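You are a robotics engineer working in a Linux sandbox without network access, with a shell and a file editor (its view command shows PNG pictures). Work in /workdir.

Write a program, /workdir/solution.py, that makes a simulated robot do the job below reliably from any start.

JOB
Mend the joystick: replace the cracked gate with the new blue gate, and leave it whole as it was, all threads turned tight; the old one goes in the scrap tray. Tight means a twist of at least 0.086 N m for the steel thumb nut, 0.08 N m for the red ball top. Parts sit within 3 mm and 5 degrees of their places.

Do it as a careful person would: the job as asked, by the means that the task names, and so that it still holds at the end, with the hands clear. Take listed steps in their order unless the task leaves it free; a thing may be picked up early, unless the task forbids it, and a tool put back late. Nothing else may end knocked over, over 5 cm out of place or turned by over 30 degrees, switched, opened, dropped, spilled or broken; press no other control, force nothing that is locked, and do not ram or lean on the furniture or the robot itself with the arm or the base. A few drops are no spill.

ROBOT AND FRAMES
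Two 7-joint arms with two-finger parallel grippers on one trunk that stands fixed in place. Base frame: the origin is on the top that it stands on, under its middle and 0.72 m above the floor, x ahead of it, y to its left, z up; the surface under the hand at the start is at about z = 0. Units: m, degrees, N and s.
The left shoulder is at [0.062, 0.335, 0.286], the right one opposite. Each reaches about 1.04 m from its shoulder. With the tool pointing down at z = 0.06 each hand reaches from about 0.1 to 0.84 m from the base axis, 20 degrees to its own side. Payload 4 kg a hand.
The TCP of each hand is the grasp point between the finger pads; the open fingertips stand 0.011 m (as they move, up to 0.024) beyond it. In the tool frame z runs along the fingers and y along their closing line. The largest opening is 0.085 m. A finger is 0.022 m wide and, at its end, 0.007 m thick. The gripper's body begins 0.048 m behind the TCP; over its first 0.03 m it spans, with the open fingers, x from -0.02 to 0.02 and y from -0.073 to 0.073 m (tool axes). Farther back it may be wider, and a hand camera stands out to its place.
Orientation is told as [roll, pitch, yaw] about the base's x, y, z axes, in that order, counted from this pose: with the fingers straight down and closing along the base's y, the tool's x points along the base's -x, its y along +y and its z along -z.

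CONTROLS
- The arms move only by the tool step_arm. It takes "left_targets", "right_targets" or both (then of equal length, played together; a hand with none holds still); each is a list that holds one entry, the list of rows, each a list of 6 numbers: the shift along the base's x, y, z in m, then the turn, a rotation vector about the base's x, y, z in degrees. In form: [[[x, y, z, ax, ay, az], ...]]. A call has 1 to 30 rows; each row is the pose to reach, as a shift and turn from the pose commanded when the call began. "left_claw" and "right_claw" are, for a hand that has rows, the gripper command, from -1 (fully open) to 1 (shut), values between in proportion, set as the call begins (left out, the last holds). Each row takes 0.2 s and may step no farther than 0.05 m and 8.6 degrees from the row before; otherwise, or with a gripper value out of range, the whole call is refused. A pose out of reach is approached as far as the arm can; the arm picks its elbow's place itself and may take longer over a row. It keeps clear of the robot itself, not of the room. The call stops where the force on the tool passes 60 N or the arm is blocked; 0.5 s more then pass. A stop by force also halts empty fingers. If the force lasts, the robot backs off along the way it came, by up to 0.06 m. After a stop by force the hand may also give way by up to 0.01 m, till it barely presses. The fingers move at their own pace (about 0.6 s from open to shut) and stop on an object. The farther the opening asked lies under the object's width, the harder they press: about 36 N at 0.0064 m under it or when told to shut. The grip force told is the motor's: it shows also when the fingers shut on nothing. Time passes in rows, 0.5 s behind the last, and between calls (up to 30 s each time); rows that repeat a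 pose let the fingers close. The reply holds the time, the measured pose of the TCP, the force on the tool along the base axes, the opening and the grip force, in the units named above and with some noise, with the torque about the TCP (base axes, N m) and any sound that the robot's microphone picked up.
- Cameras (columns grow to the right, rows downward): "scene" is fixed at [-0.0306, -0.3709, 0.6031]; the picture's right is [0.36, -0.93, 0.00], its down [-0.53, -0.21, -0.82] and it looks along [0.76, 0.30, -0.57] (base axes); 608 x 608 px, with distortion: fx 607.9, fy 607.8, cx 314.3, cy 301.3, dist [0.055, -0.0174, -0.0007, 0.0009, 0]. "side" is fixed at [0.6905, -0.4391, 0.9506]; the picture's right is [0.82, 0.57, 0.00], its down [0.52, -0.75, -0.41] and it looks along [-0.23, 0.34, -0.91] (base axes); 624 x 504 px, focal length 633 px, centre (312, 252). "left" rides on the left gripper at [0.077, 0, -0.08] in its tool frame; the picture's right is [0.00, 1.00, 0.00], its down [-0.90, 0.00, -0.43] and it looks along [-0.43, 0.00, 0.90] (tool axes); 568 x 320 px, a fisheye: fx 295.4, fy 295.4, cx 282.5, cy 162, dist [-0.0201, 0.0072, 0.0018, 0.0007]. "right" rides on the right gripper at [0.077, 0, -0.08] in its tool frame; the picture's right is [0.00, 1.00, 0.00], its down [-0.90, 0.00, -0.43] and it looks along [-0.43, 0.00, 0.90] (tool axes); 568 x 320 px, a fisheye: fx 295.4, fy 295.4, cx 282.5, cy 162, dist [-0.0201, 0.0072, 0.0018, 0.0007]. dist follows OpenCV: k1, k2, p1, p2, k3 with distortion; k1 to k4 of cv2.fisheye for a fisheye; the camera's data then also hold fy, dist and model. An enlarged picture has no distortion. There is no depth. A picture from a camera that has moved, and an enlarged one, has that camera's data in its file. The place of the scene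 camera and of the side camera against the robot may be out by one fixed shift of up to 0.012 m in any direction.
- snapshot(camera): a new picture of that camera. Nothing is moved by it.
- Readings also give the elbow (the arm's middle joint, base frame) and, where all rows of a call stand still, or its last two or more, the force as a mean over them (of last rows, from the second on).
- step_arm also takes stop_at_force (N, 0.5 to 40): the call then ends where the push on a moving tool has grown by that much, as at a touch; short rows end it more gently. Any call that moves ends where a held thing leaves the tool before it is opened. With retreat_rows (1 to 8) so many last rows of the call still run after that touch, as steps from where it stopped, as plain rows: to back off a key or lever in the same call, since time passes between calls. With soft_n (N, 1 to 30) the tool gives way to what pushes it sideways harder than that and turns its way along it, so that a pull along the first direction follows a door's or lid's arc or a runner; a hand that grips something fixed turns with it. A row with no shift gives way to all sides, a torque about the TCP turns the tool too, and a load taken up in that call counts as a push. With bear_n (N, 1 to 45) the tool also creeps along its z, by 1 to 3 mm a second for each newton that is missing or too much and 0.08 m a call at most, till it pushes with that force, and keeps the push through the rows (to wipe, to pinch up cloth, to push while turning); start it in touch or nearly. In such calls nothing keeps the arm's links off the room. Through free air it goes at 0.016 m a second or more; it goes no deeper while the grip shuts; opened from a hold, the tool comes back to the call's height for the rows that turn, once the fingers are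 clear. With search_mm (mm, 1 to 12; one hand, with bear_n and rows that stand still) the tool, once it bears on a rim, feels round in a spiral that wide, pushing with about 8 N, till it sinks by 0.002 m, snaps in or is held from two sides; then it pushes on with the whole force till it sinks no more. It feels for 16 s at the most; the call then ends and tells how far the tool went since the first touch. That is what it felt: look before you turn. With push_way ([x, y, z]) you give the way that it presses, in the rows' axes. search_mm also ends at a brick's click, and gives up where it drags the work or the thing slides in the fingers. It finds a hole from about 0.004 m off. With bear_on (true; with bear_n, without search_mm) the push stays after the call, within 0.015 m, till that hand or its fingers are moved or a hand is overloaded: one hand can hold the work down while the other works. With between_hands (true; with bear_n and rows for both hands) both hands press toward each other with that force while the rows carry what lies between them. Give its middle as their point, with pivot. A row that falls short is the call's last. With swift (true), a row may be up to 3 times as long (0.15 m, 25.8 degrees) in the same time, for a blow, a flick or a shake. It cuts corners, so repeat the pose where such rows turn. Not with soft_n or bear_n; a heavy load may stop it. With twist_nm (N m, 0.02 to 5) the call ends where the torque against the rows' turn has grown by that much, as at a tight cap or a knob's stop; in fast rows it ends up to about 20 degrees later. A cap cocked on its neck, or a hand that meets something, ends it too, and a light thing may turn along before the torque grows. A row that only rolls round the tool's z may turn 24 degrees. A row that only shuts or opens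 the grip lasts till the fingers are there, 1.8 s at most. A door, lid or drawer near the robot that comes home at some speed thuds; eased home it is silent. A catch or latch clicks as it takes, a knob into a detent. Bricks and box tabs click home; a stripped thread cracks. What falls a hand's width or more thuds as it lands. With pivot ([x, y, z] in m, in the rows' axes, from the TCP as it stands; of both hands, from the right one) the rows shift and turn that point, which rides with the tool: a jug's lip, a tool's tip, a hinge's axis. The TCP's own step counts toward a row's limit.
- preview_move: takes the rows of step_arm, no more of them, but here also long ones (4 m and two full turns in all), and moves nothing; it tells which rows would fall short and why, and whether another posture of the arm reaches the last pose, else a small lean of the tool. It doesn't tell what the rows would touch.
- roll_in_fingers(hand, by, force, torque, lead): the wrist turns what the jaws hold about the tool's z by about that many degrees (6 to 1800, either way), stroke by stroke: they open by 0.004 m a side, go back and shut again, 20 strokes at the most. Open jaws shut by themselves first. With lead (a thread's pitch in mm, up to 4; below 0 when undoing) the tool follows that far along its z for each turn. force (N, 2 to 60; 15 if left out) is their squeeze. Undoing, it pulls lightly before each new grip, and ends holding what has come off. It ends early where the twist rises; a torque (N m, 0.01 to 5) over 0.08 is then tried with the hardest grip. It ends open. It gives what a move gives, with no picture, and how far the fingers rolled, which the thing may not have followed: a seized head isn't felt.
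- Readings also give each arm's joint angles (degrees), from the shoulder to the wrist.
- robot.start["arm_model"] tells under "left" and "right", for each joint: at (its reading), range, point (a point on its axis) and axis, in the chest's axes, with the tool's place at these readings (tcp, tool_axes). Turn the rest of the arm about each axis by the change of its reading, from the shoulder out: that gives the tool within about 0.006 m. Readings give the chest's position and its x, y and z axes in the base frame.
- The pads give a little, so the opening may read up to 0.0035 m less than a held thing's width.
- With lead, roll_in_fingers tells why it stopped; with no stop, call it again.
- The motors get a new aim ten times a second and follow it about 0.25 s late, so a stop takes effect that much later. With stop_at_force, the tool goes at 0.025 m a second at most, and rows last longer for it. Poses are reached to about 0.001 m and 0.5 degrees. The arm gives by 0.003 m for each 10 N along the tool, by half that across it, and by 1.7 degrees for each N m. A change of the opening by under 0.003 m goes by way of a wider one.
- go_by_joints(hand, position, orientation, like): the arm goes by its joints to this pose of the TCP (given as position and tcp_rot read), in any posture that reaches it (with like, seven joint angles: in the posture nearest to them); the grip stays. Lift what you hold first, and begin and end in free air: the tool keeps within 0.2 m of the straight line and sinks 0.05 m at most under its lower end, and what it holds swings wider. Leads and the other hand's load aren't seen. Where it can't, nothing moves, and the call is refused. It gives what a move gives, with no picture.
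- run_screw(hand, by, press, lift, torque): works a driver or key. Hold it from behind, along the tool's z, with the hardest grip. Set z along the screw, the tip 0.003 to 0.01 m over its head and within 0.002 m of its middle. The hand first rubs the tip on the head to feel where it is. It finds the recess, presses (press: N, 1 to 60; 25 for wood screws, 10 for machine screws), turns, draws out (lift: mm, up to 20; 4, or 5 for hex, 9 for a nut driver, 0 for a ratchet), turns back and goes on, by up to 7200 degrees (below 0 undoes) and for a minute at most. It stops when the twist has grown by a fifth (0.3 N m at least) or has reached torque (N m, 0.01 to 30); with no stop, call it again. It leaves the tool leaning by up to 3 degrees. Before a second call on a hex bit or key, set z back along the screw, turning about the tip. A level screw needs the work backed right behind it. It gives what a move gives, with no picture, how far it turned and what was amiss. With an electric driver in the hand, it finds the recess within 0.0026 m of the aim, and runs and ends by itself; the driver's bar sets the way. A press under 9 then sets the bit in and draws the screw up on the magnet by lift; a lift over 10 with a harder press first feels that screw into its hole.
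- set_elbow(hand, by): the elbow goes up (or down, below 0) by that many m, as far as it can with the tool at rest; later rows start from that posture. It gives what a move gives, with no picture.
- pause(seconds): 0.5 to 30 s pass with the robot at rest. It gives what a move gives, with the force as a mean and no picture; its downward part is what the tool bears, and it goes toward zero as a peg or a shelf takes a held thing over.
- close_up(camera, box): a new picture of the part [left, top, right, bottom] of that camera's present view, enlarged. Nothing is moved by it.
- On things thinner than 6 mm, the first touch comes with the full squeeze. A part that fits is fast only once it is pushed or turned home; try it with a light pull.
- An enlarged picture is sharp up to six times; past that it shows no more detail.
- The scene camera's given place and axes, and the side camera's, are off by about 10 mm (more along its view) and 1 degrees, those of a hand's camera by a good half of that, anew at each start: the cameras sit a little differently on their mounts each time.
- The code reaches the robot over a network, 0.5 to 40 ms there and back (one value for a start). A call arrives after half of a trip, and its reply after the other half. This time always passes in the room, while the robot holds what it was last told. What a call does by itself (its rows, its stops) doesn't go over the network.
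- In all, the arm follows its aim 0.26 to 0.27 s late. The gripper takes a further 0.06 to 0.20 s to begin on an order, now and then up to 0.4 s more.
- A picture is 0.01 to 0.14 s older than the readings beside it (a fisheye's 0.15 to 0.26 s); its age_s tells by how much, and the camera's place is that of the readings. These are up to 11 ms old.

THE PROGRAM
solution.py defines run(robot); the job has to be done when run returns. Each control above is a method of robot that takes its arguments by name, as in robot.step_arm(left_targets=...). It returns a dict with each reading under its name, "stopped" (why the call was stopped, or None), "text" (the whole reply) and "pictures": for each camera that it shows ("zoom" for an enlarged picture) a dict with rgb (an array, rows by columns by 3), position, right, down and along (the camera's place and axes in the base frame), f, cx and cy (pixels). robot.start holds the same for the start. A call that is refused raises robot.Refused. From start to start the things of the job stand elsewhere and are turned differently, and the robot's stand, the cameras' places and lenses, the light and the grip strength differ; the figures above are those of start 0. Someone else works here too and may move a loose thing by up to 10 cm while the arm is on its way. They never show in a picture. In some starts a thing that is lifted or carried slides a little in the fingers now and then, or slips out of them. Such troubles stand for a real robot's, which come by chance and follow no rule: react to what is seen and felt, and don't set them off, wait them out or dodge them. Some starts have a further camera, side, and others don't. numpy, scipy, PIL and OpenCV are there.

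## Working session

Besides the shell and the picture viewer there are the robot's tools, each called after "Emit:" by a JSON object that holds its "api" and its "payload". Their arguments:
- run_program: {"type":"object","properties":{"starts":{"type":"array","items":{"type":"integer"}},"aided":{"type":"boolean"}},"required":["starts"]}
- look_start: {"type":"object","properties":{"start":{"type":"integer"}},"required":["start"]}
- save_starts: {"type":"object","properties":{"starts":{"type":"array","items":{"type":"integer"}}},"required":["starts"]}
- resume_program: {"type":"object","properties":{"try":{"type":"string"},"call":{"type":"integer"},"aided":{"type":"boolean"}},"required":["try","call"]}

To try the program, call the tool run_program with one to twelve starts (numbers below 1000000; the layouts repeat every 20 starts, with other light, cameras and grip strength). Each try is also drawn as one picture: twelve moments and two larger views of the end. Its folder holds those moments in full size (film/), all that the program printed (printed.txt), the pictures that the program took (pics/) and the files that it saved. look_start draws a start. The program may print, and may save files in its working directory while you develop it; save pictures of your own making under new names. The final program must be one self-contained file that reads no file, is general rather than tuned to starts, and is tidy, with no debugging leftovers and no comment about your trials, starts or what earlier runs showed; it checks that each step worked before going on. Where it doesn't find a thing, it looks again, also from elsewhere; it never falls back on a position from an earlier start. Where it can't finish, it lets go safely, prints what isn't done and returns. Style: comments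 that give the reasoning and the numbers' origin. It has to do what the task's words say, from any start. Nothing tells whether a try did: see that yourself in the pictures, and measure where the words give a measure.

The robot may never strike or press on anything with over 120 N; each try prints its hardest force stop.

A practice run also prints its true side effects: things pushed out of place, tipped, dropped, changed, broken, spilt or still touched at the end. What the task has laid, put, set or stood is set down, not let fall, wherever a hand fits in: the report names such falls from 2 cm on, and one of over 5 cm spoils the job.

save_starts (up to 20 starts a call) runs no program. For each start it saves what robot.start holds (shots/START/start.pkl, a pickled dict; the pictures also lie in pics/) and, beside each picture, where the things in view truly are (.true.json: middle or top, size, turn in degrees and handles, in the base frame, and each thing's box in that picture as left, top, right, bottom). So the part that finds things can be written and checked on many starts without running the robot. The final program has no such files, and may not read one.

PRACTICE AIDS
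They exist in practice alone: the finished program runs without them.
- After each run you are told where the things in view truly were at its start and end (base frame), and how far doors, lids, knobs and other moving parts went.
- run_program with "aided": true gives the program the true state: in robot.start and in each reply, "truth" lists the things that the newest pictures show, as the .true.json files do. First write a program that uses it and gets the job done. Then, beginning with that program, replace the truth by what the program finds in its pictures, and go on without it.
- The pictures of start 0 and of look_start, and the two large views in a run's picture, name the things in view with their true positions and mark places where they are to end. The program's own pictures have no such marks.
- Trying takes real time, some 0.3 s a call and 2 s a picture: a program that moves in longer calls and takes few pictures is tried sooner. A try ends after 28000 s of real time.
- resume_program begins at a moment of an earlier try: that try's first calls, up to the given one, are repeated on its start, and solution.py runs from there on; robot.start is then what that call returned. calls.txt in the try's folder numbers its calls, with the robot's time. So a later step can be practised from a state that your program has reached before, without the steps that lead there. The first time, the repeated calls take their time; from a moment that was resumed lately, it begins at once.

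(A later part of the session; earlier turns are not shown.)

View /workdir/pics/all_scene.png

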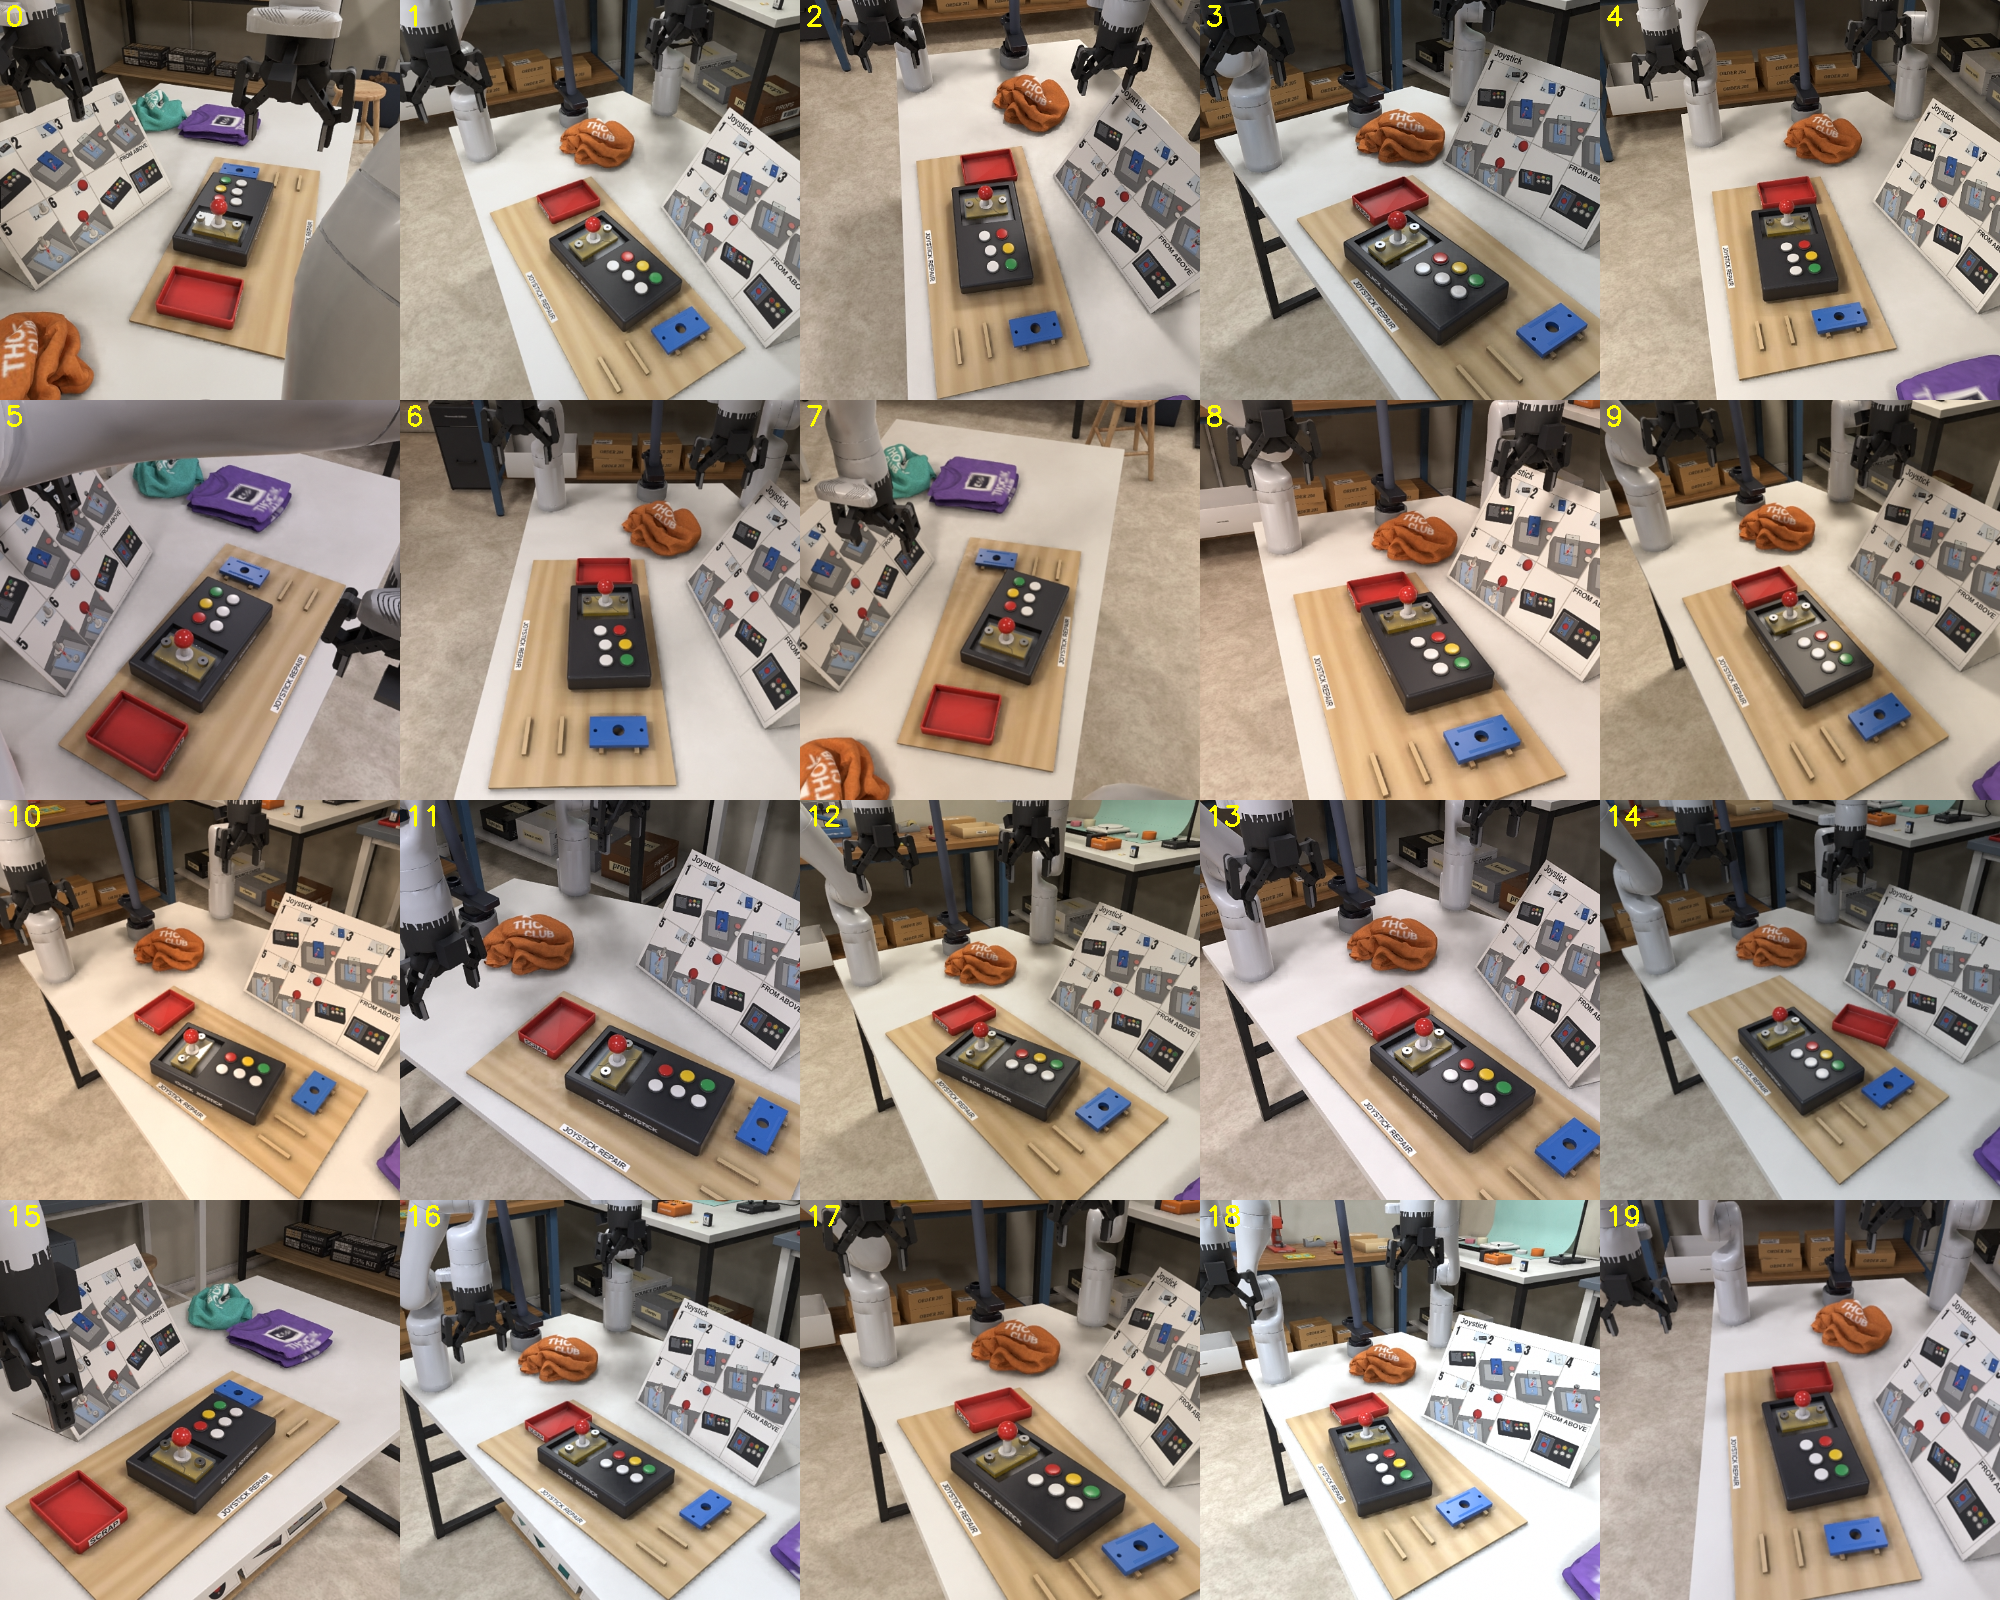

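```bash
cd /workdir; cat > truth.py <<'E'
import json,glob,pickle,numpy as np
def truth(s):
    T={}
    for f in glob.glob(f'shots/{s}/pics/*.true.json'):
        for t in json.load(open(f))['things']:
            T[t['name']]=t
    return T
if __name__=='__main__':
  for s in range(20):
    T=truth(s)
    st=pickle.load(open(f'shots/{s}/start.pkl','rb'))
    B=T['joystick repair board']; a=np.radians(B['yaw']); R=np.array([[np.cos(a),np.sin(a)],[-np.sin(a),np.cos(a)]])
    out=f"{s:2d} B{B['centre'][:2]} {B['yaw']:.0f} |"
    for n in ['joystick case','blue gate','scrap tray','leaflet']:
        t=T[n]; r=R@(np.array(t['centre'][:2])-B['centre'][:2])
        out+=f" {n[:5]} ({r[0]:.3f},{r[1]:.3f}) {t['yaw']-B['yaw']:.0f}"
    print(out, 'ball',T['red ball top']['centre'][:2],'L',np.round(st['left_position'],2),'R',np.round(st['right_position'],2))
E
python3 truth.py
cat > solution.py <<'E'
import numpy as np, cv2
def run(robot):
    def save(n,p): cv2.imwrite(n+'.png',p['rgb'][...,::-1])
    r=robot.close_up(camera='scene',box=[380,80,608,400]); print(r['text']); save('leaf',r['pictures']['zoom'])
    print({k:v for k,v in r['pictures']['zoom'].items() if k!='rgb'}, r['pictures']['zoom']['rgb'].shape)
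    r=robot.close_up(camera='scene',box=[280,310,380,410]); save('joy',r['pictures']['zoom'])
    r=robot.close_up(camera='scene',box=[400,400,520,520]); save('blue',r['pictures']['zoom'])
    print(dir(robot))
E
```

```text
 0 B[0.655, -0.205] 5 | joyst (0.012,0.046) -4 blue  (0.215,0.059) 0 scrap (-0.225,0.040) 0 leafl (-0.053,0.373) -18 ball [0.595, -0.16] L [0.45 0.08 0.33] R [ 0.46 -0.3   0.35]
 1 B[0.625, -0.19] 6 | joyst (0.021,0.025) 7 blue  (0.215,0.058) 0 scrap (-0.225,0.041) 0 leafl (0.129,0.307) -9 ball [0.577, -0.179] L [0.45 0.07 0.37] R [ 0.46 -0.39  0.37]
 2 B[0.697, -0.2] 1 | joyst (-0.020,0.007) -3 blue  (0.215,0.059) 0 scrap (-0.225,0.040) 0 leafl (0.000,0.352) 14 ball [0.609, -0.191] L [0.54 0.07 0.31] R [ 0.42 -0.35  0.33]
 3 B[0.631, -0.206] 0 | joyst (-0.002,-0.035) 5 blue  (0.215,0.061) 0 scrap (-0.225,0.039) 0 leafl (-0.106,0.351) 3 ball [0.561, -0.247] L [ 0.46 -0.02  0.37] R [ 0.45 -0.43  0.36]
 4 B[0.651, -0.202] -1 | joyst (0.002,0.009) -3 blue  (0.215,0.061) 0 scrap (-0.225,0.040) 0 leafl (0.029,0.390) 12 ball [0.586, -0.188] L [0.46 0.06 0.37] R [ 0.42 -0.4   0.33]
 5 B[0.659, -0.196] 1 | joyst (-0.002,0.040) -3 blue  (0.215,0.061) 0 scrap (-0.225,0.039) 0 leafl (-0.041,0.340) 12 ball [0.588, -0.154] L [0.54 0.06 0.31] R [ 0.49 -0.47  0.34]
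 6 B[0.667, -0.201] 0 | joyst (-0.013,0.044) 2 blue  (0.215,0.062) 0 scrap (-0.225,0.039) 0 leafl (-0.023,0.379) 10 ball [0.586, -0.16] L [0.45 0.09 0.27] R [ 0.44 -0.33  0.32]
 7 B[0.626, -0.195] 3 | joyst (0.012,-0.030) -11 blue  (0.214,0.060) 0 scrap (-0.225,0.040) 0 leafl (0.010,0.355) -12 ball [0.572, -0.214] L [0.54 0.01 0.3 ] R [ 0.26 -0.75  0.26]
 8 B[0.623, -0.2] -1 | joyst (-0.008,0.050) 1 blue  (0.215,0.061) 0 scrap (-0.225,0.038) 0 leafl (-0.070,0.346) 11 ball [0.548, -0.15] L [0.54 0.09 0.27] R [ 0.43 -0.34  0.3 ]
 9 B[0.651, -0.199] -1 | joyst (-0.001,0.030) 0 blue  (0.215,0.061) 0 scrap (-0.225,0.038) 0 leafl (-0.005,0.378) -1 ball [0.583, -0.168] L [0.54 0.08 0.3 ] R [ 0.37 -0.27  0.33]Traceback (most recent call last):
  File "/workdir/truth.py", line 12, in <module>
    B=T['joystick repair board']; a=np.radians(B['yaw']); R=np.array([[np.cos(a),np.sin(a)],[-np.sin(a),np.cos(a)]])
      ~^^^^^^^^^^^^^^^^^^^^^^^^^
KeyError: 'joystick repair board'
```

Emit:
{"api": "run_program", "payload": {"starts": [16], "aided": true}}

```text
start 16: the program ran to its end; ended at 0 s after 3 calls; force stops 0; side effects: none; picture: runs/002_start16/film.png
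truly, at the start (base frame, m): joystick case middle [0.669, -0.197, 0.05], turned 8.0 degrees; blue gate middle [0.891, -0.111, 0.02], turned 6.0 degrees; clear gate cover middle [0.602, -0.206, 0.05], turned 8.0 degrees; white dust sleeve middle [0.602, -0.206, 0.067], turned 8.0 degrees; steel thumb nut middle [0.607, -0.246, 0.059], turned 8.0 degrees; steel thumb nut middle [0.596, -0.167, 0.059], turned 8.0 degrees; red ball top middle [0.602, -0.206, 0.099], turned 8.0 degrees; cracked gate middle [0.602, -0.206, 0.042], turned 8.0 degrees; scrap top [0.455, -0.175, 0.011], turned 6.0 degrees; scrap tray middle [0.455, -0.175, 0.02], turned 6.0 degrees; leaflet middle [0.691, 0.141, 0.133], turned -3.0 degrees; joystick repair board middle [0.683, -0.192, 0.008], turned 6.0 degrees; orange t-shirt middle [0.181, 0.008, 0.028]
truly, at the end (base frame, m): joystick case middle [0.669, -0.197, 0.05], turned 8.0 degrees; blue gate middle [0.891, -0.111, 0.02], turned 6.0 degrees; clear gate cover middle [0.602, -0.206, 0.05], turned 8.0 degrees; white dust sleeve middle [0.602, -0.206, 0.067], turned 8.0 degrees; steel thumb nut middle [0.607, -0.246, 0.059], turned 8.0 degrees; steel thumb nut middle [0.596, -0.167, 0.059], turned 8.0 degrees; red ball top middle [0.602, -0.206, 0.099], turned 8.0 degrees; cracked gate middle [0.602, -0.206, 0.042], turned 8.0 degrees; scrap top [0.455, -0.175, 0.011], turned 6.0 degrees; scrap tray middle [0.455, -0.175, 0.02], turned 6.0 degrees; leaflet middle [0.691, 0.141, 0.133], turned -3.0 degrees; joystick repair board middle [0.683, -0.192, 0.008], turned 6.0 degrees; orange t-shirt middle [0.181, 0.008, 0.028]
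1.91 times; it has an f, cx and cy of its own
{'position': array([ 1.4278, -0.7697,  0.7889]), 'right': array([0.5894, 0.8078, 0.    ]), 'down': array([ 0.4248, -0.3099, -0.8506]), 'along': array([-0.6871,  0.5013, -0.5258]), 'f': 1580.0, 'cx': 9.8, 'cy': 419.8, 'age_s': 0.033} (608, 608, 3)
['Refused', '__class__', '__delattr__', '__dict__', '__dir__', '__doc__', '__eq__', '__firstlineno__', '__format__', '__ge__', '__getattr__', '__getattribute__', '__getstate__', '__gt__', '__hash__', '__init__', '__init_subclass__', '__le__', '__lt__', '__module__', '__ne__', '__new__', '__reduce__', '__reduce_ex__', '__repr__', '__setattr__', '__sizeof__', '__static_attributes__', '__str__', '__subclasshook__', '__weakref__', '_answer', '_n', 'start']
```

```bash
cd /workdir; ls -R runs; cat runs/002_start16/printed.txt | head -20; cat runs/002_start16/calls.txt; python3 -c "
import cv2,numpy as np
d='runs/002_start16/'
cv2.imwrite('pics/a.png',np.hstack([cv2.resize(cv2.imread(d+n+'.png'),(608,608)) for n in ['leaf','joy','blue']]))"
```

```text
runs:
002_start16

runs/002_start16:
blue.png
calls.txt
film
film.png
joy.png
leaf.png
pics
printed.txt
solution.py

runs/002_start16/film:
00_0s.png
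01_0s.png
02_0s.png
03_0s.png
04_0s.png
05_0s.png
06_0s.png
07_0s.png
08_0s.png
09_0s.png
10_0s.png
11_0s.png

runs/002_start16/pics:
000_left.json
000_left.png
000_right.json
000_right.png
000_scene.json
000_scene.png
000_side.json
000_side.png
001_zoom.json
001_zoom.png
002_zoom.json
002_zoom.png
003_zoom.json
003_zoom.png
1.91 times; it has an f, cx and cy of its own
{'position': array([ 1.4278, -0.7697,  0.7889]), 'right': array([0.5894, 0.8078, 0.    ]), 'down': array([ 0.4248, -0.3099, -0.8506]), 'along': array([-0.6871,  0.5013, -0.5258]), 'f': 1580.0, 'cx': 9.8, 'cy': 419.8, 'age_s': 0.033} (608, 608, 3)
['Refused', '__class__', '__delattr__', '__dict__', '__dir__', '__doc__', '__eq__', '__firstlineno__', '__format__', '__ge__', '__getattr__', '__getattribute__', '__getstate__', '__gt__', '__hash__', '__init__', '__init_subclass__', '__le__', '__lt__', '__module__', '__ne__', '__new__', '__reduce__', '__reduce_ex__', '__repr__', '__setattr__', '__sizeof__', '__static_attributes__', '__str__', '__subclasshook__', '__weakref__', '_answer', '_n', 'start']
1 0.1 s close_up
2 0.1 s close_up
3 0.2 s close_up
```

View /workdir/pics/a.png

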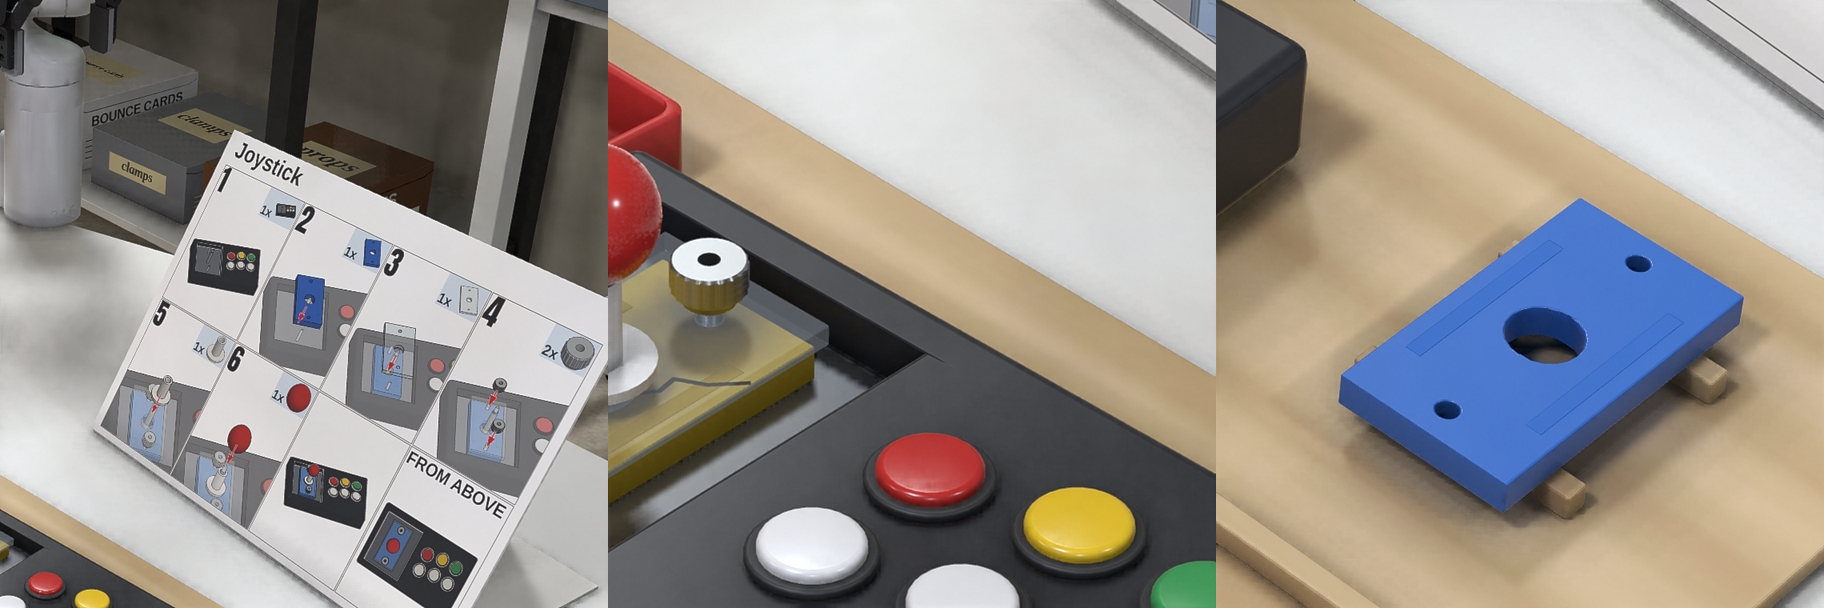

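```bash
cd /workdir; mkdir -p dev; cat > dev/x0.py <<'E'
import numpy as np, cv2, pickle, time
from scipy.spatial.transform import Rotation as Rot
def save(n,p):
    cv2.imwrite(n+'.png',p['rgb'][...,::-1])
def brief(r,h='right'):
    return f"t={r['t']:.1f} p={r[h+'_position']} r={r[h+'_tcp_rot']} F={r[h+'_force']} T={r[h+'_ft_torque']} o={r[h+'_opening']} g={r[h+'_finger_force']} stop={r['stopped']}"
def extra(r):
    return ' | '.join(l for l in r['text'].split('\n') if not l.startswith(('t:','left_','right_','chest')))
class H:
    def __init__(s,robot,h='right'):
        s.r=robot; s.h=h; s.last=robot.start
    @property
    def p(s): return np.array(s.last[s.h+'_position'])
    @property
    def R(s): return Rot.from_euler('xyz',s.last[s.h+'_tcp_rot'],degrees=True)
    def rows(s,rows,claw=None,**k):
        a={s.h+'_targets':[[list(map(float,x)) for x in rows]]}
        if claw is not None: a[s.h+'_claw']=claw
        s.last=s.r.step_arm(**a,**k)
        print(brief(s.last,s.h),extra(s.last))
        return s.last
    def go(s,p,rpy=None,claw=None,step=0.03,hold=1,**k):
        d=np.array(p)-s.p
        rv=np.zeros(3) if rpy is None else (Rot.from_euler('xyz',rpy,degrees=True)*s.R.inv()).as_rotvec(degrees=True)
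        n=int(max(1,np.ceil(np.linalg.norm(d)/step),np.ceil(np.linalg.norm(rv)/8)))
        rows=[np.r_[d,rv]*(i+1)/n for i in range(n)]
        rows+= [rows[-1]]*hold
        return s.rows(rows[:30],claw,**k)
def T(r,name):
    return [t for t in r['truth'] if t['name']==name]
E
cat > dev/e1.py <<'E'
def run(robot):
    h=H(robot)
    print(robot.start['truth'])
    b=np.array(T(robot.start,'red ball top')[0]['centre']); yaw=T(robot.start,'joystick case')[0]['yaw']
    t0=time.time()
    r=h.go(b+[0.0,0,0.10],[0,0,yaw]); print(time.time()-t0, list(r.keys()), list(r['pictures']))
    r=h.go(b+[0.04,0,0.06],[0,0,yaw])
    r=robot.snapshot(camera='right'); save('a0',r['pictures']['right']); print(r['text'], list(r.keys()))
    r=robot.close_up(camera='right',box=[160,80,408,240]); save('a1',r['pictures']['zoom']); print(r['text'],{k:v for k,v in r['pictures']['zoom'].items() if k!='rgb'}, r['pictures']['zoom']['rgb'].shape)
    r=h.go(b+[0.0,0.04,0.06],[0,0,yaw+90])
    r=robot.snapshot(camera='right'); save('b0',r['pictures']['right'])
    r=robot.close_up(camera='right',box=[160,60,408,260]); save('b1',r['pictures']['zoom']); print(r['text'],{k:v for k,v in r['pictures']['zoom'].items() if k!='rgb'}, r['pictures']['zoom']['rgb'].shape)
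    r=h.go(b+[-0.06,0.0,0.02],[0,-35,yaw])
    r=robot.snapshot(camera='right'); save('c0',r['pictures']['right'])
    r=robot.close_up(camera='right',box=[160,40,408,240]); save('c1',r['pictures']['zoom'])
E
cat dev/x0.py dev/e1.py > solution.py
```

```text
(no output)
```

Emit:
{"api": "run_program", "payload": {"starts": [0], "aided": true}}

```text
start 0: the program ran to its end; ended at 9 s after 10 calls; force stops 0; side effects: none; picture: runs/003_start0/film.png
truly, at the start (base frame, m): joystick case middle [0.663, -0.158, 0.05], turned 1.0 degrees; blue gate middle [0.864, -0.127, 0.02], turned 5.0 degrees; clear gate cover middle [0.595, -0.16, 0.05], turned 1.0 degrees; white dust sleeve middle [0.595, -0.16, 0.067], turned 1.0 degrees; steel thumb nut middle [0.595, -0.2, 0.059], turned 1.0 degrees; steel thumb nut middle [0.594, -0.12, 0.059], turned 1.0 degrees; red ball top middle [0.595, -0.16, 0.099], turned 1.0 degrees; cracked gate middle [0.595, -0.16, 0.042], turned 1.0 degrees; scrap top [0.427, -0.185, 0.011], turned 5.0 degrees; leaflet middle [0.57, 0.162, 0.133], turned -13.0 degrees; scrap tray middle [0.427, -0.185, 0.02], turned 5.0 degrees; orange t-shirt middle [0.181, 0.008, 0.028]; joystick repair board middle [0.655, -0.205, 0.008], turned 5.0 degrees
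truly, at the end (base frame, m): joystick case middle [0.663, -0.158, 0.05], turned 1.0 degrees; blue gate middle [0.864, -0.127, 0.02], turned 5.0 degrees; clear gate cover middle [0.595, -0.16, 0.05], turned 1.0 degrees; white dust sleeve middle [0.595, -0.16, 0.067], turned 1.0 degrees; steel thumb nut middle [0.595, -0.2, 0.059], turned 1.0 degrees; steel thumb nut middle [0.594, -0.12, 0.059], turned 1.0 degrees; red ball top middle [0.595, -0.16, 0.099], turned 1.0 degrees; cracked gate middle [0.595, -0.16, 0.042], turned 1.0 degrees; scrap top [0.427, -0.185, 0.011], turned 5.0 degrees; scrap tray middle [0.427, -0.185, 0.02], turned 5.0 degrees; joystick repair board middle [0.655, -0.205, 0.008], turned 5.0 degrees; leaflet middle [0.57, 0.162, 0.133], turned -13.0 degrees; orange t-shirt middle [0.181, 0.008, 0.028]
42, 0.193, 0.265], 'yaw': -13.0, 'tilt': 0, 'foot_top_z': [0.0, 0.265]}, {'name': 'scrap tray', 'centre': [0.427, -0.185, 0.02], 'size': [0.1, 0.14, 0.025], 'yaw': 5.0, 'tilt': 0, 'foot_top_z': [0.007, 0.032]}, {'name': 'orange t-shirt', 'centre': [0.181, 0.008, 0.028], 'corners': [[0.304, 0.022, 0.016], [0.225, 0.115, 0.019], [0.077, 0.007, 0.023], [0.152, -0.109, 0.012]], 'top_z': 0.094}, {'name': 'joystick repair board', 'centre': [0.655, -0.205, 0.008], 'size': [0.6, 0.3, 0.015], 'yaw': 5.0, 'tilt': 0, 'foot_top_z': [0.0, 0.015]}]
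t=2.6 p=[0.5946, -0.1593, 0.1982] r=[0.1, 0.2, 0.9] F=[-1.3, 0.3, 0.2] T=[0.0, 0.01, 0.01] o=0.0853 g=0.0 stop=None right joints allow a turn about the tool's z of: [360.0, -50.0]
2.6745805740356445 ['stopped', 'text', 't', 'left_position', 'left_tcp_rot', 'left_force', 'left_ft_torque', 'left_opening', 'left_finger_force', 'left_joint angles', 'left_elbow', 'right_position', 'right_tcp_rot', 'right_force', 'right_ft_torque', 'right_opening', 'right_finger_force', 'right_joint angles', 'right_elbow', "right joints allow a turn about the tool's z of", 'chest position', 'chest axes', 'truth', 'pictures'] []
t=3.7 p=[0.6351, -0.1613, 0.1607] r=[-0.2, 0.0, 1.0] F=[0.5, 0.4, -1.2] T=[-0.04, 0.0, 0.02] o=0.0853 g=0.0 stop=None right joints allow a turn about the tool's z of: [360.0, -40.0]
taken ['stopped', 'text', 'taken', 'truth', 'pictures']
2.08 times; it has an f, cx and cy of its own {'position': array([ 0.5583, -0.1622,  0.241 ]), 'right': array([-0.0181,  0.9998, -0.002 ]), 'down': array([0.9026, 0.0172, 0.43  ]), 'along': array([ 0.43  ,  0.0059, -0.9028]), 'f': 615.0, 'cx': 279.8, 'cy': 288.8, 'age_s': 0.184} (568, 568, 3)
t=6.6 p=[0.6091, -0.1359, 0.1567] r=[0.0, -0.3, 57.2] F=[0.1, -0.1, -0.7] T=[0.01, 0.02, 0.02] o=0.0853 g=0.1 stop=None right hand out of reach, approached as far as the arm can: row 8 (row 8: joint 7 at its end (1 is at the shoulder); short by 0.003 m and 4.0 degrees) | right joints allow a turn about the tool's z of: [350.0, 0.0]
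2.05 times; it has an f, cx and cy of its own {'position': array([ 0.5673, -0.2008,  0.2365]), 'right': array([-0.8409,  0.5411,  0.0014]), 'down': array([0.4876, 0.7566, 0.4357]), 'along': array([ 0.2347,  0.3671, -0.9001]), 'f': 604.6, 'cx': 279.9, 'cy': 288.8, 'age_s': 0.198} (568, 568, 3)
t=9.2 p=[0.5347, -0.1595, 0.118] r=[0.2, -34.9, 0.8] F=[0.3, -0.1, -0.4] T=[-0.02, 0.03, -0.01] o=0.0853 g=0.0 stop=None right joints allow a turn about the tool's z of: [260.0, -100.0]
```

```bash
cd /workdir; cat > mont.py <<'E'
import cv2,numpy as np,sys,glob
# mont.py out cols size files...
out,cols,size=sys.argv[1],int(sys.argv[2]),int(sys.argv[3])
ims=[]
for f in sys.argv[4:]:
    im=cv2.imread(f); s=size/max(im.shape[:2]); im=cv2.resize(im,None,fx=s,fy=s,interpolation=cv2.INTER_AREA if s<1 else cv2.INTER_CUBIC)
    cv2.putText(im,f.split('/')[-1][:-4],(4,14),0,0.5,(0,255,255),1); ims.append(im)
rows=[]
for i in range(0,len(ims),cols):
    r=ims[i:i+cols]; H=max(x.shape[0] for x in r)
    row=np.zeros((H,size*cols,3),np.uint8)
    for j,x in enumerate(r): row[:x.shape[0],j*size:j*size+x.shape[1]]=x
    rows.append(row)
cv2.imwrite(out,np.vstack(rows))
E
d=runs/003_start0; python3 mont.py pics/a.png 3 568 $d/{a0,b0,c0,a1,b1,c1}.png; ls $d/pics
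```

```text
000_left.json
000_left.png
000_right.json
000_right.png
000_scene.json
000_scene.png
000_side.json
000_side.png
003_right.json
003_right.png
004_zoom.json
004_zoom.png
007_right.json
007_right.png
008_zoom.json
008_zoom.png
010_right.json
010_right.png
011_zoom.json
011_zoom.png
```

View /workdir/pics/a.png

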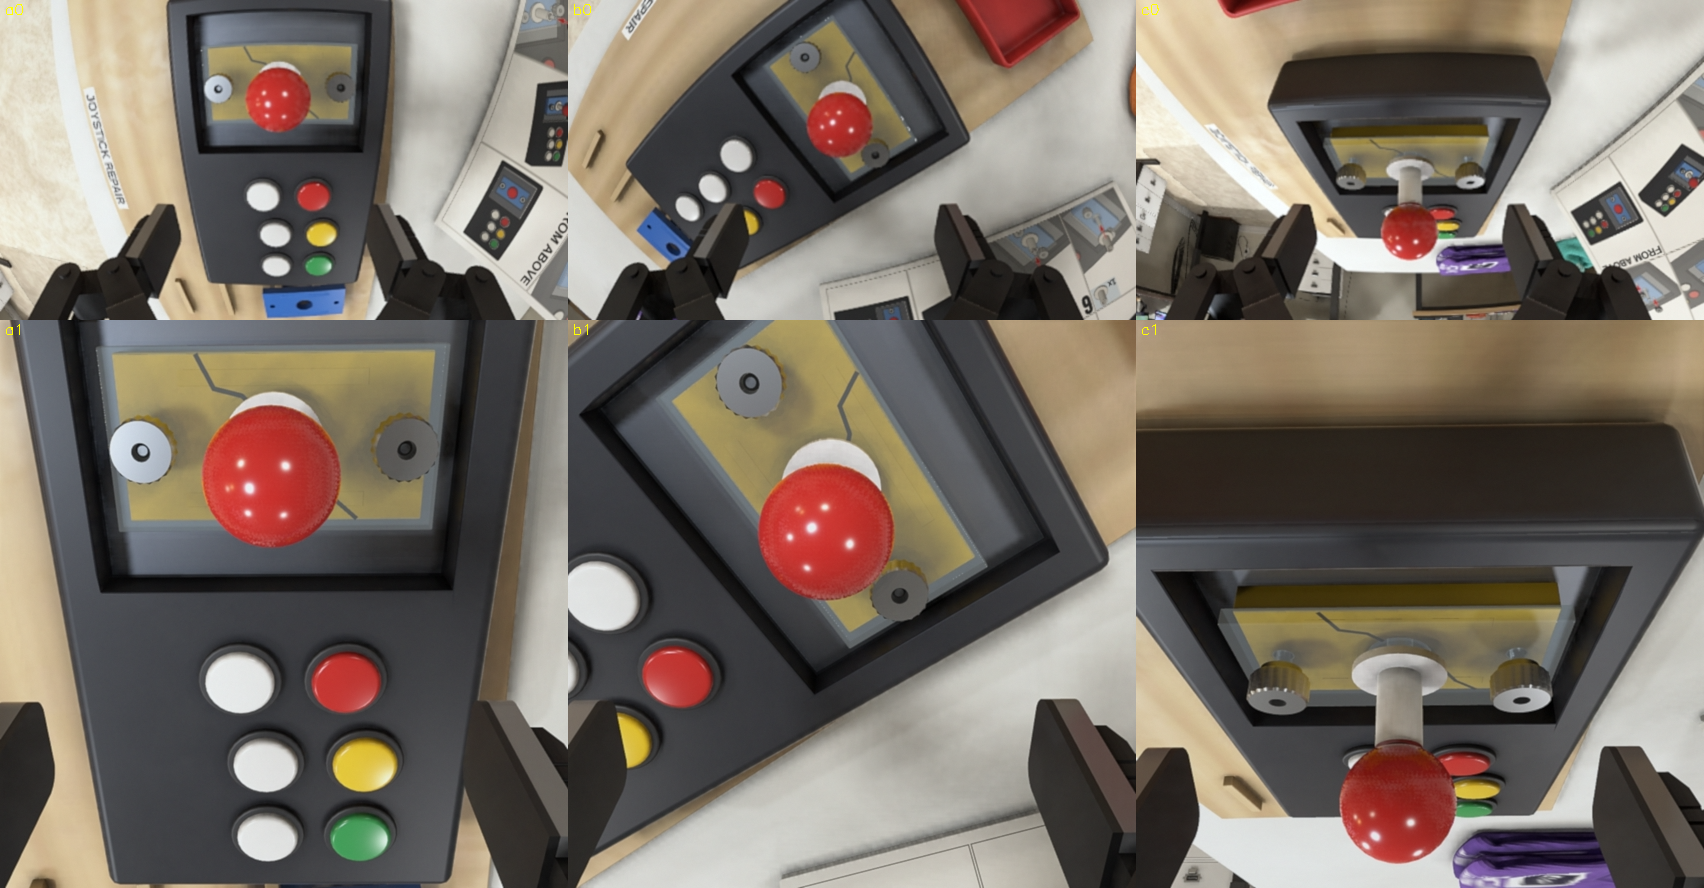

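```bash
cd /workdir; cat >> dev/x0.py <<'E'
def show(robot,*names):
    r=robot.snapshot(camera='side')
    for t in r['truth']:
        if any(n in t['name'] for n in names): print('   TRUE',t['name'],t.get('centre'),t.get('yaw'),t.get('tilt'))
    return r
def zoom(robot,n,cam='right',box=(160,120,408,320)):
    r=robot.close_up(camera=cam,box=list(box)); save(n,r['pictures']['zoom']); return r
def roll(h,**k):
    t0=time.time()
    h.last=h.r.roll_in_fingers(hand=h.h,**k); print('ROLL',k,brief(h.last),extra(h.last),'real',round(time.time()-t0,1)); return h.last
def claw(w): return float(np.clip(1-2*w/0.085,-1,1))
E
cat > dev/e1.py <<'E'
def run(robot):
    h=H(robot)
    b=np.array(T(robot.start,'red ball top')[0]['centre']); yaw=T(robot.start,'joystick case')[0]['yaw']
    g=np.array(T(robot.start,'blue gate')[0]['centre'])
    r=h.go(b+[0.0,0,0.10],[0,0,yaw-90])
    print(r['right_joint angles'])
    print(robot.preview_move(right_targets=[[list(g+[0,0,0.15]-h.p)+[0,0,0],list(g+[0,0,0.01]-h.p)+[0,0,0]]])['text'])
    r=h.go([b[0],b[1],0.14],[0,0,yaw-90],claw=claw(0.05))
    r=h.go([b[0],b[1],0.111],[0,0,yaw-90],step=0.01)
    zoom(robot,'a0')
    roll(h,by=-360,force=20,lead=-1.0)
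    print([k for k in h.last if k not in r])
    show(robot,'ball','case')
    roll(h,by=-360,force=20,lead=-1.0)
    show(robot,'ball','case')
    roll(h,by=-1800,force=20,lead=-1.0)
    show(robot,'ball','case')
    zoom(robot,'a1')
E
cat dev/x0.py dev/e1.py > solution.py
```

```text
(no output)
```

Emit:
{"api": "run_program", "payload": {"starts": [0], "aided": true}}

```text
start 0: the program ran to its end; ended at 165 s after 12 calls; force stops 0; side effects: none; picture: runs/004_start0/film.png
truly, at the start (base frame, m): joystick case middle [0.663, -0.158, 0.05], turned 1.0 degrees; blue gate middle [0.864, -0.127, 0.02], turned 5.0 degrees; clear gate cover middle [0.595, -0.16, 0.05], turned 1.0 degrees; white dust sleeve middle [0.595, -0.16, 0.067], turned 1.0 degrees; steel thumb nut middle [0.595, -0.2, 0.059], turned 1.0 degrees; steel thumb nut middle [0.594, -0.12, 0.059], turned 1.0 degrees; red ball top middle [0.595, -0.16, 0.099], turned 1.0 degrees; cracked gate middle [0.595, -0.16, 0.042], turned 1.0 degrees; scrap top [0.427, -0.185, 0.011], turned 5.0 degrees; leaflet middle [0.57, 0.162, 0.133], turned -13.0 degrees; scrap tray middle [0.427, -0.185, 0.02], turned 5.0 degrees; orange t-shirt middle [0.181, 0.008, 0.028]; joystick repair board middle [0.655, -0.205, 0.008], turned 5.0 degrees
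truly, at the end (base frame, m): joystick case middle [0.663, -0.158, 0.05], turned 1.0 degrees; blue gate middle [0.864, -0.127, 0.02], turned 5.0 degrees; clear gate cover middle [0.595, -0.16, 0.05], turned 1.0 degrees; white dust sleeve middle [0.595, -0.16, 0.067], turned 1.0 degrees; steel thumb nut middle [0.595, -0.2, 0.059], turned 1.0 degrees; steel thumb nut middle [0.594, -0.12, 0.059], turned 1.0 degrees; red ball top middle [0.595, -0.16, 0.104], turned 120.0 degrees; cracked gate middle [0.595, -0.16, 0.042], turned 1.0 degrees; scrap top [0.427, -0.185, 0.011], turned 5.0 degrees; joystick repair board middle [0.655, -0.205, 0.008], turned 5.0 degrees; scrap tray middle [0.427, -0.185, 0.02], turned 5.0 degrees; leaflet middle [0.57, 0.162, 0.133], turned -13.0 degrees; orange t-shirt middle [0.181, 0.008, 0.028]
t=3.2 p=[0.5964, -0.1584, 0.197] r=[0.2, -0.2, -89.0] F=[-1.3, 0.3, 0.2] T=[0.0, 0.01, 0.01] o=0.0853 g=0.0 stop=None right joints allow a turn about the tool's z of: [280.0, -140.0]
[-1.9, 45.5, -40.9, 69.2, 29.1, 75.2, 53.6]
right hand would fall short: row 1, 2 (row 1: joint 4 at its end (1 is at the shoulder); short by 0.123 m and 0.0 degrees; no clear posture reaches the last pose from here; it does with the tool turned by [1.0, -30.0, 0.0] degrees about the base axes)
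t=4.3 p=[0.5949, -0.162, 0.1431] r=[-0.3, 0.1, -89.0] F=[0.5, 0.3, -1.1] T=[-0.03, 0.0, 0.02] o=0.05 g=0.1 stop=None right joints allow a turn about the tool's z of: [280.0, -140.0]
t=5.9 p=[0.5941, -0.1604, 0.1096] r=[0.0, 0.2, -89.0] F=[-0.8, 0.1, 0.5] T=[-0.02, 0.01, 0.0] o=0.05 g=0.0 stop=None right joints allow a turn about the tool's z of: [290.0, -140.0]
ROLL {'by': -360, 'force': 20, 'lead': -1.0} t=46.8 p=[0.5945, -0.1596, 0.1121] r=[0.1, 0.2, -89.3] F=[0.9, 1.3, 0.3] T=[0.03, -0.01, 0.0] o=0.0509 g=0.0 stop=None fingers rolled: -360.0 | strokes: 4 real 39.4
['left_mean force', 'right_mean force', 'fingers rolled', 'strokes']
   TRUE joystick case [0.663, -0.158, 0.05] 1.0 0
   TRUE red ball top [0.595, -0.16, 0.1] 1.0 0
ROLL {'by': -360, 'force': 20, 'lead': -1.0} t=87.8 p=[0.5945, -0.1601, 0.1133] r=[-0.2, 0.4, -89.4] F=[0.0, -0.4, 0.6] T=[0.01, -0.02, 0.05] o=0.0509 g=0.0 stop=None fingers rolled: -360.0 | strokes: 4 real 35.8
   TRUE joystick case [0.663, -0.158, 0.05] 1.0 0
   TRUE red ball top [0.595, -0.16, 0.101] 1.0 0
ROLL {'by': -1800, 'force': 20, 'lead': -1.0} t=165.2 p=[0.5948, -0.1598, 0.1161] r=[0.3, -0.1, 30.5] F=[0.9, 0.4, -0.6] T=[-0.02, 0.01, 0.0] o=0.0509 g=0.1 stop=None fingers rolled: -840.0 | strokes: 6 real 64.8
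   TRUE joystick case [0.663, -0.158, 0.05] 1.0 0
   TRUE red ball top [0.595, -0.16, 0.104] 120.0 0
```

```bash
cd /workdir; d=$(ls -d runs/* | tail -1); cat $d/printed.txt $d/calls.txt
```

```text
t=3.2 p=[0.5964, -0.1584, 0.197] r=[0.2, -0.2, -89.0] F=[-1.3, 0.3, 0.2] T=[0.0, 0.01, 0.01] o=0.0853 g=0.0 stop=None right joints allow a turn about the tool's z of: [280.0, -140.0]
[-1.9, 45.5, -40.9, 69.2, 29.1, 75.2, 53.6]
right hand would fall short: row 1, 2 (row 1: joint 4 at its end (1 is at the shoulder); short by 0.123 m and 0.0 degrees; no clear posture reaches the last pose from here; it does with the tool turned by [1.0, -30.0, 0.0] degrees about the base axes)
t=4.3 p=[0.5949, -0.162, 0.1431] r=[-0.3, 0.1, -89.0] F=[0.5, 0.3, -1.1] T=[-0.03, 0.0, 0.02] o=0.05 g=0.1 stop=None right joints allow a turn about the tool's z of: [280.0, -140.0]
t=5.9 p=[0.5941, -0.1604, 0.1096] r=[0.0, 0.2, -89.0] F=[-0.8, 0.1, 0.5] T=[-0.02, 0.01, 0.0] o=0.05 g=0.0 stop=None right joints allow a turn about the tool's z of: [290.0, -140.0]
ROLL {'by': -360, 'force': 20, 'lead': -1.0} t=46.8 p=[0.5945, -0.1596, 0.1121] r=[0.1, 0.2, -89.3] F=[0.9, 1.3, 0.3] T=[0.03, -0.01, 0.0] o=0.0509 g=0.0 stop=None fingers rolled: -360.0 | strokes: 4 real 39.4
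['left_mean force', 'right_mean force', 'fingers rolled', 'strokes']
   TRUE joystick case [0.663, -0.158, 0.05] 1.0 0
   TRUE red ball top [0.595, -0.16, 0.1] 1.0 0
ROLL {'by': -360, 'force': 20, 'lead': -1.0} t=87.8 p=[0.5945, -0.1601, 0.1133] r=[-0.2, 0.4, -89.4] F=[0.0, -0.4, 0.6] T=[0.01, -0.02, 0.05] o=0.0509 g=0.0 stop=None fingers rolled: -360.0 | strokes: 4 real 35.8
   TRUE joystick case [0.663, -0.158, 0.05] 1.0 0
   TRUE red ball top [0.595, -0.16, 0.101] 1.0 0
ROLL {'by': -1800, 'force': 20, 'lead': -1.0} t=165.2 p=[0.5948, -0.1598, 0.1161] r=[0.3, -0.1, 30.5] F=[0.9, 0.4, -0.6] T=[-0.02, 0.01, 0.0] o=0.0509 g=0.1 stop=None fingers rolled: -840.0 | strokes: 6 real 64.8
   TRUE joystick case [0.663, -0.158, 0.05] 1.0 0
   TRUE red ball top [0.595, -0.16, 0.104] 120.0 0
1 3.2 s step_arm
2 3.2 s preview_move
3 4.3 s step_arm
4 5.9 s step_arm
5 5.9 s close_up
6 46.8 s roll_in_fingers
7 46.8 s snapshot
8 87.8 s roll_in_fingers
9 87.8 s snapshot
10 165.2 s roll_in_fingers
11 165.2 s snapshot
12 165.2 s close_up
```

```bash
cd /workdir; cat > dev/e1.py <<'E'
def fine(h,p,rpy,n=4,tol=0.0002):
    for i in range(n):
        if np.linalg.norm(h.p-p)<tol: break
        h.go(p,rpy,hold=0)
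def spin(h,deg,dz=0,per=24,**k):
    n=int(np.ceil(abs(deg)/per)); z=h.R.apply([0,0,-1.0])
    return h.rows([np.r_[0,0,dz*(i+1)/n,z*deg*(i+1)/n] for i in range(n)],**k)
def grip(h,w,n=1): return h.rows([[0]*6]*n,claw(w))
def run(robot):
    h=H(robot)
    b=np.array(T(robot.start,'red ball top')[0]['centre']); yaw=T(robot.start,'joystick case')[0]['yaw']
    r=h.go(b+[0.0,0,0.10],[0,0,-120])
    r=h.go(b+[0.0,0,0.05],[0,0,-280],claw=claw(0.045))
    p=np.array([b[0],b[1],0.111])
    r=h.go(p,[0,0,-280],step=0.01)
    print('fine'); fine(h,p,[0,0,-280])
    for i in range(3): grip(h,0.045)
    for i in range(10):
        t0=time.time()
        grip(h,0.0)
        spin(h,-300); print(h.last['right_joint angles'])
        h.rows([[0,0,0.001,0,0,0],[0,0,0.002,0,0,0]]+[[0,0,0.002,0,0,0]]*3); print(h.last.get('right_mean force'))
        if h.last['right_force'][2]>-2 and i>3: break
        h.rows([[0,0,-0.001,0,0,0]])
        grip(h,0.043)
        spin(h,300)
        print('real',time.time()-t0)
        show(robot,'ball')
    h.go(h.p+[0,0,0.05])
    show(robot,'ball','case')
    zoom(robot,'a1')
    zoom(robot,'a2','scene',(280,260,400,380))
E
cat dev/x0.py dev/e1.py > solution.py
```

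```text
(no output)
```

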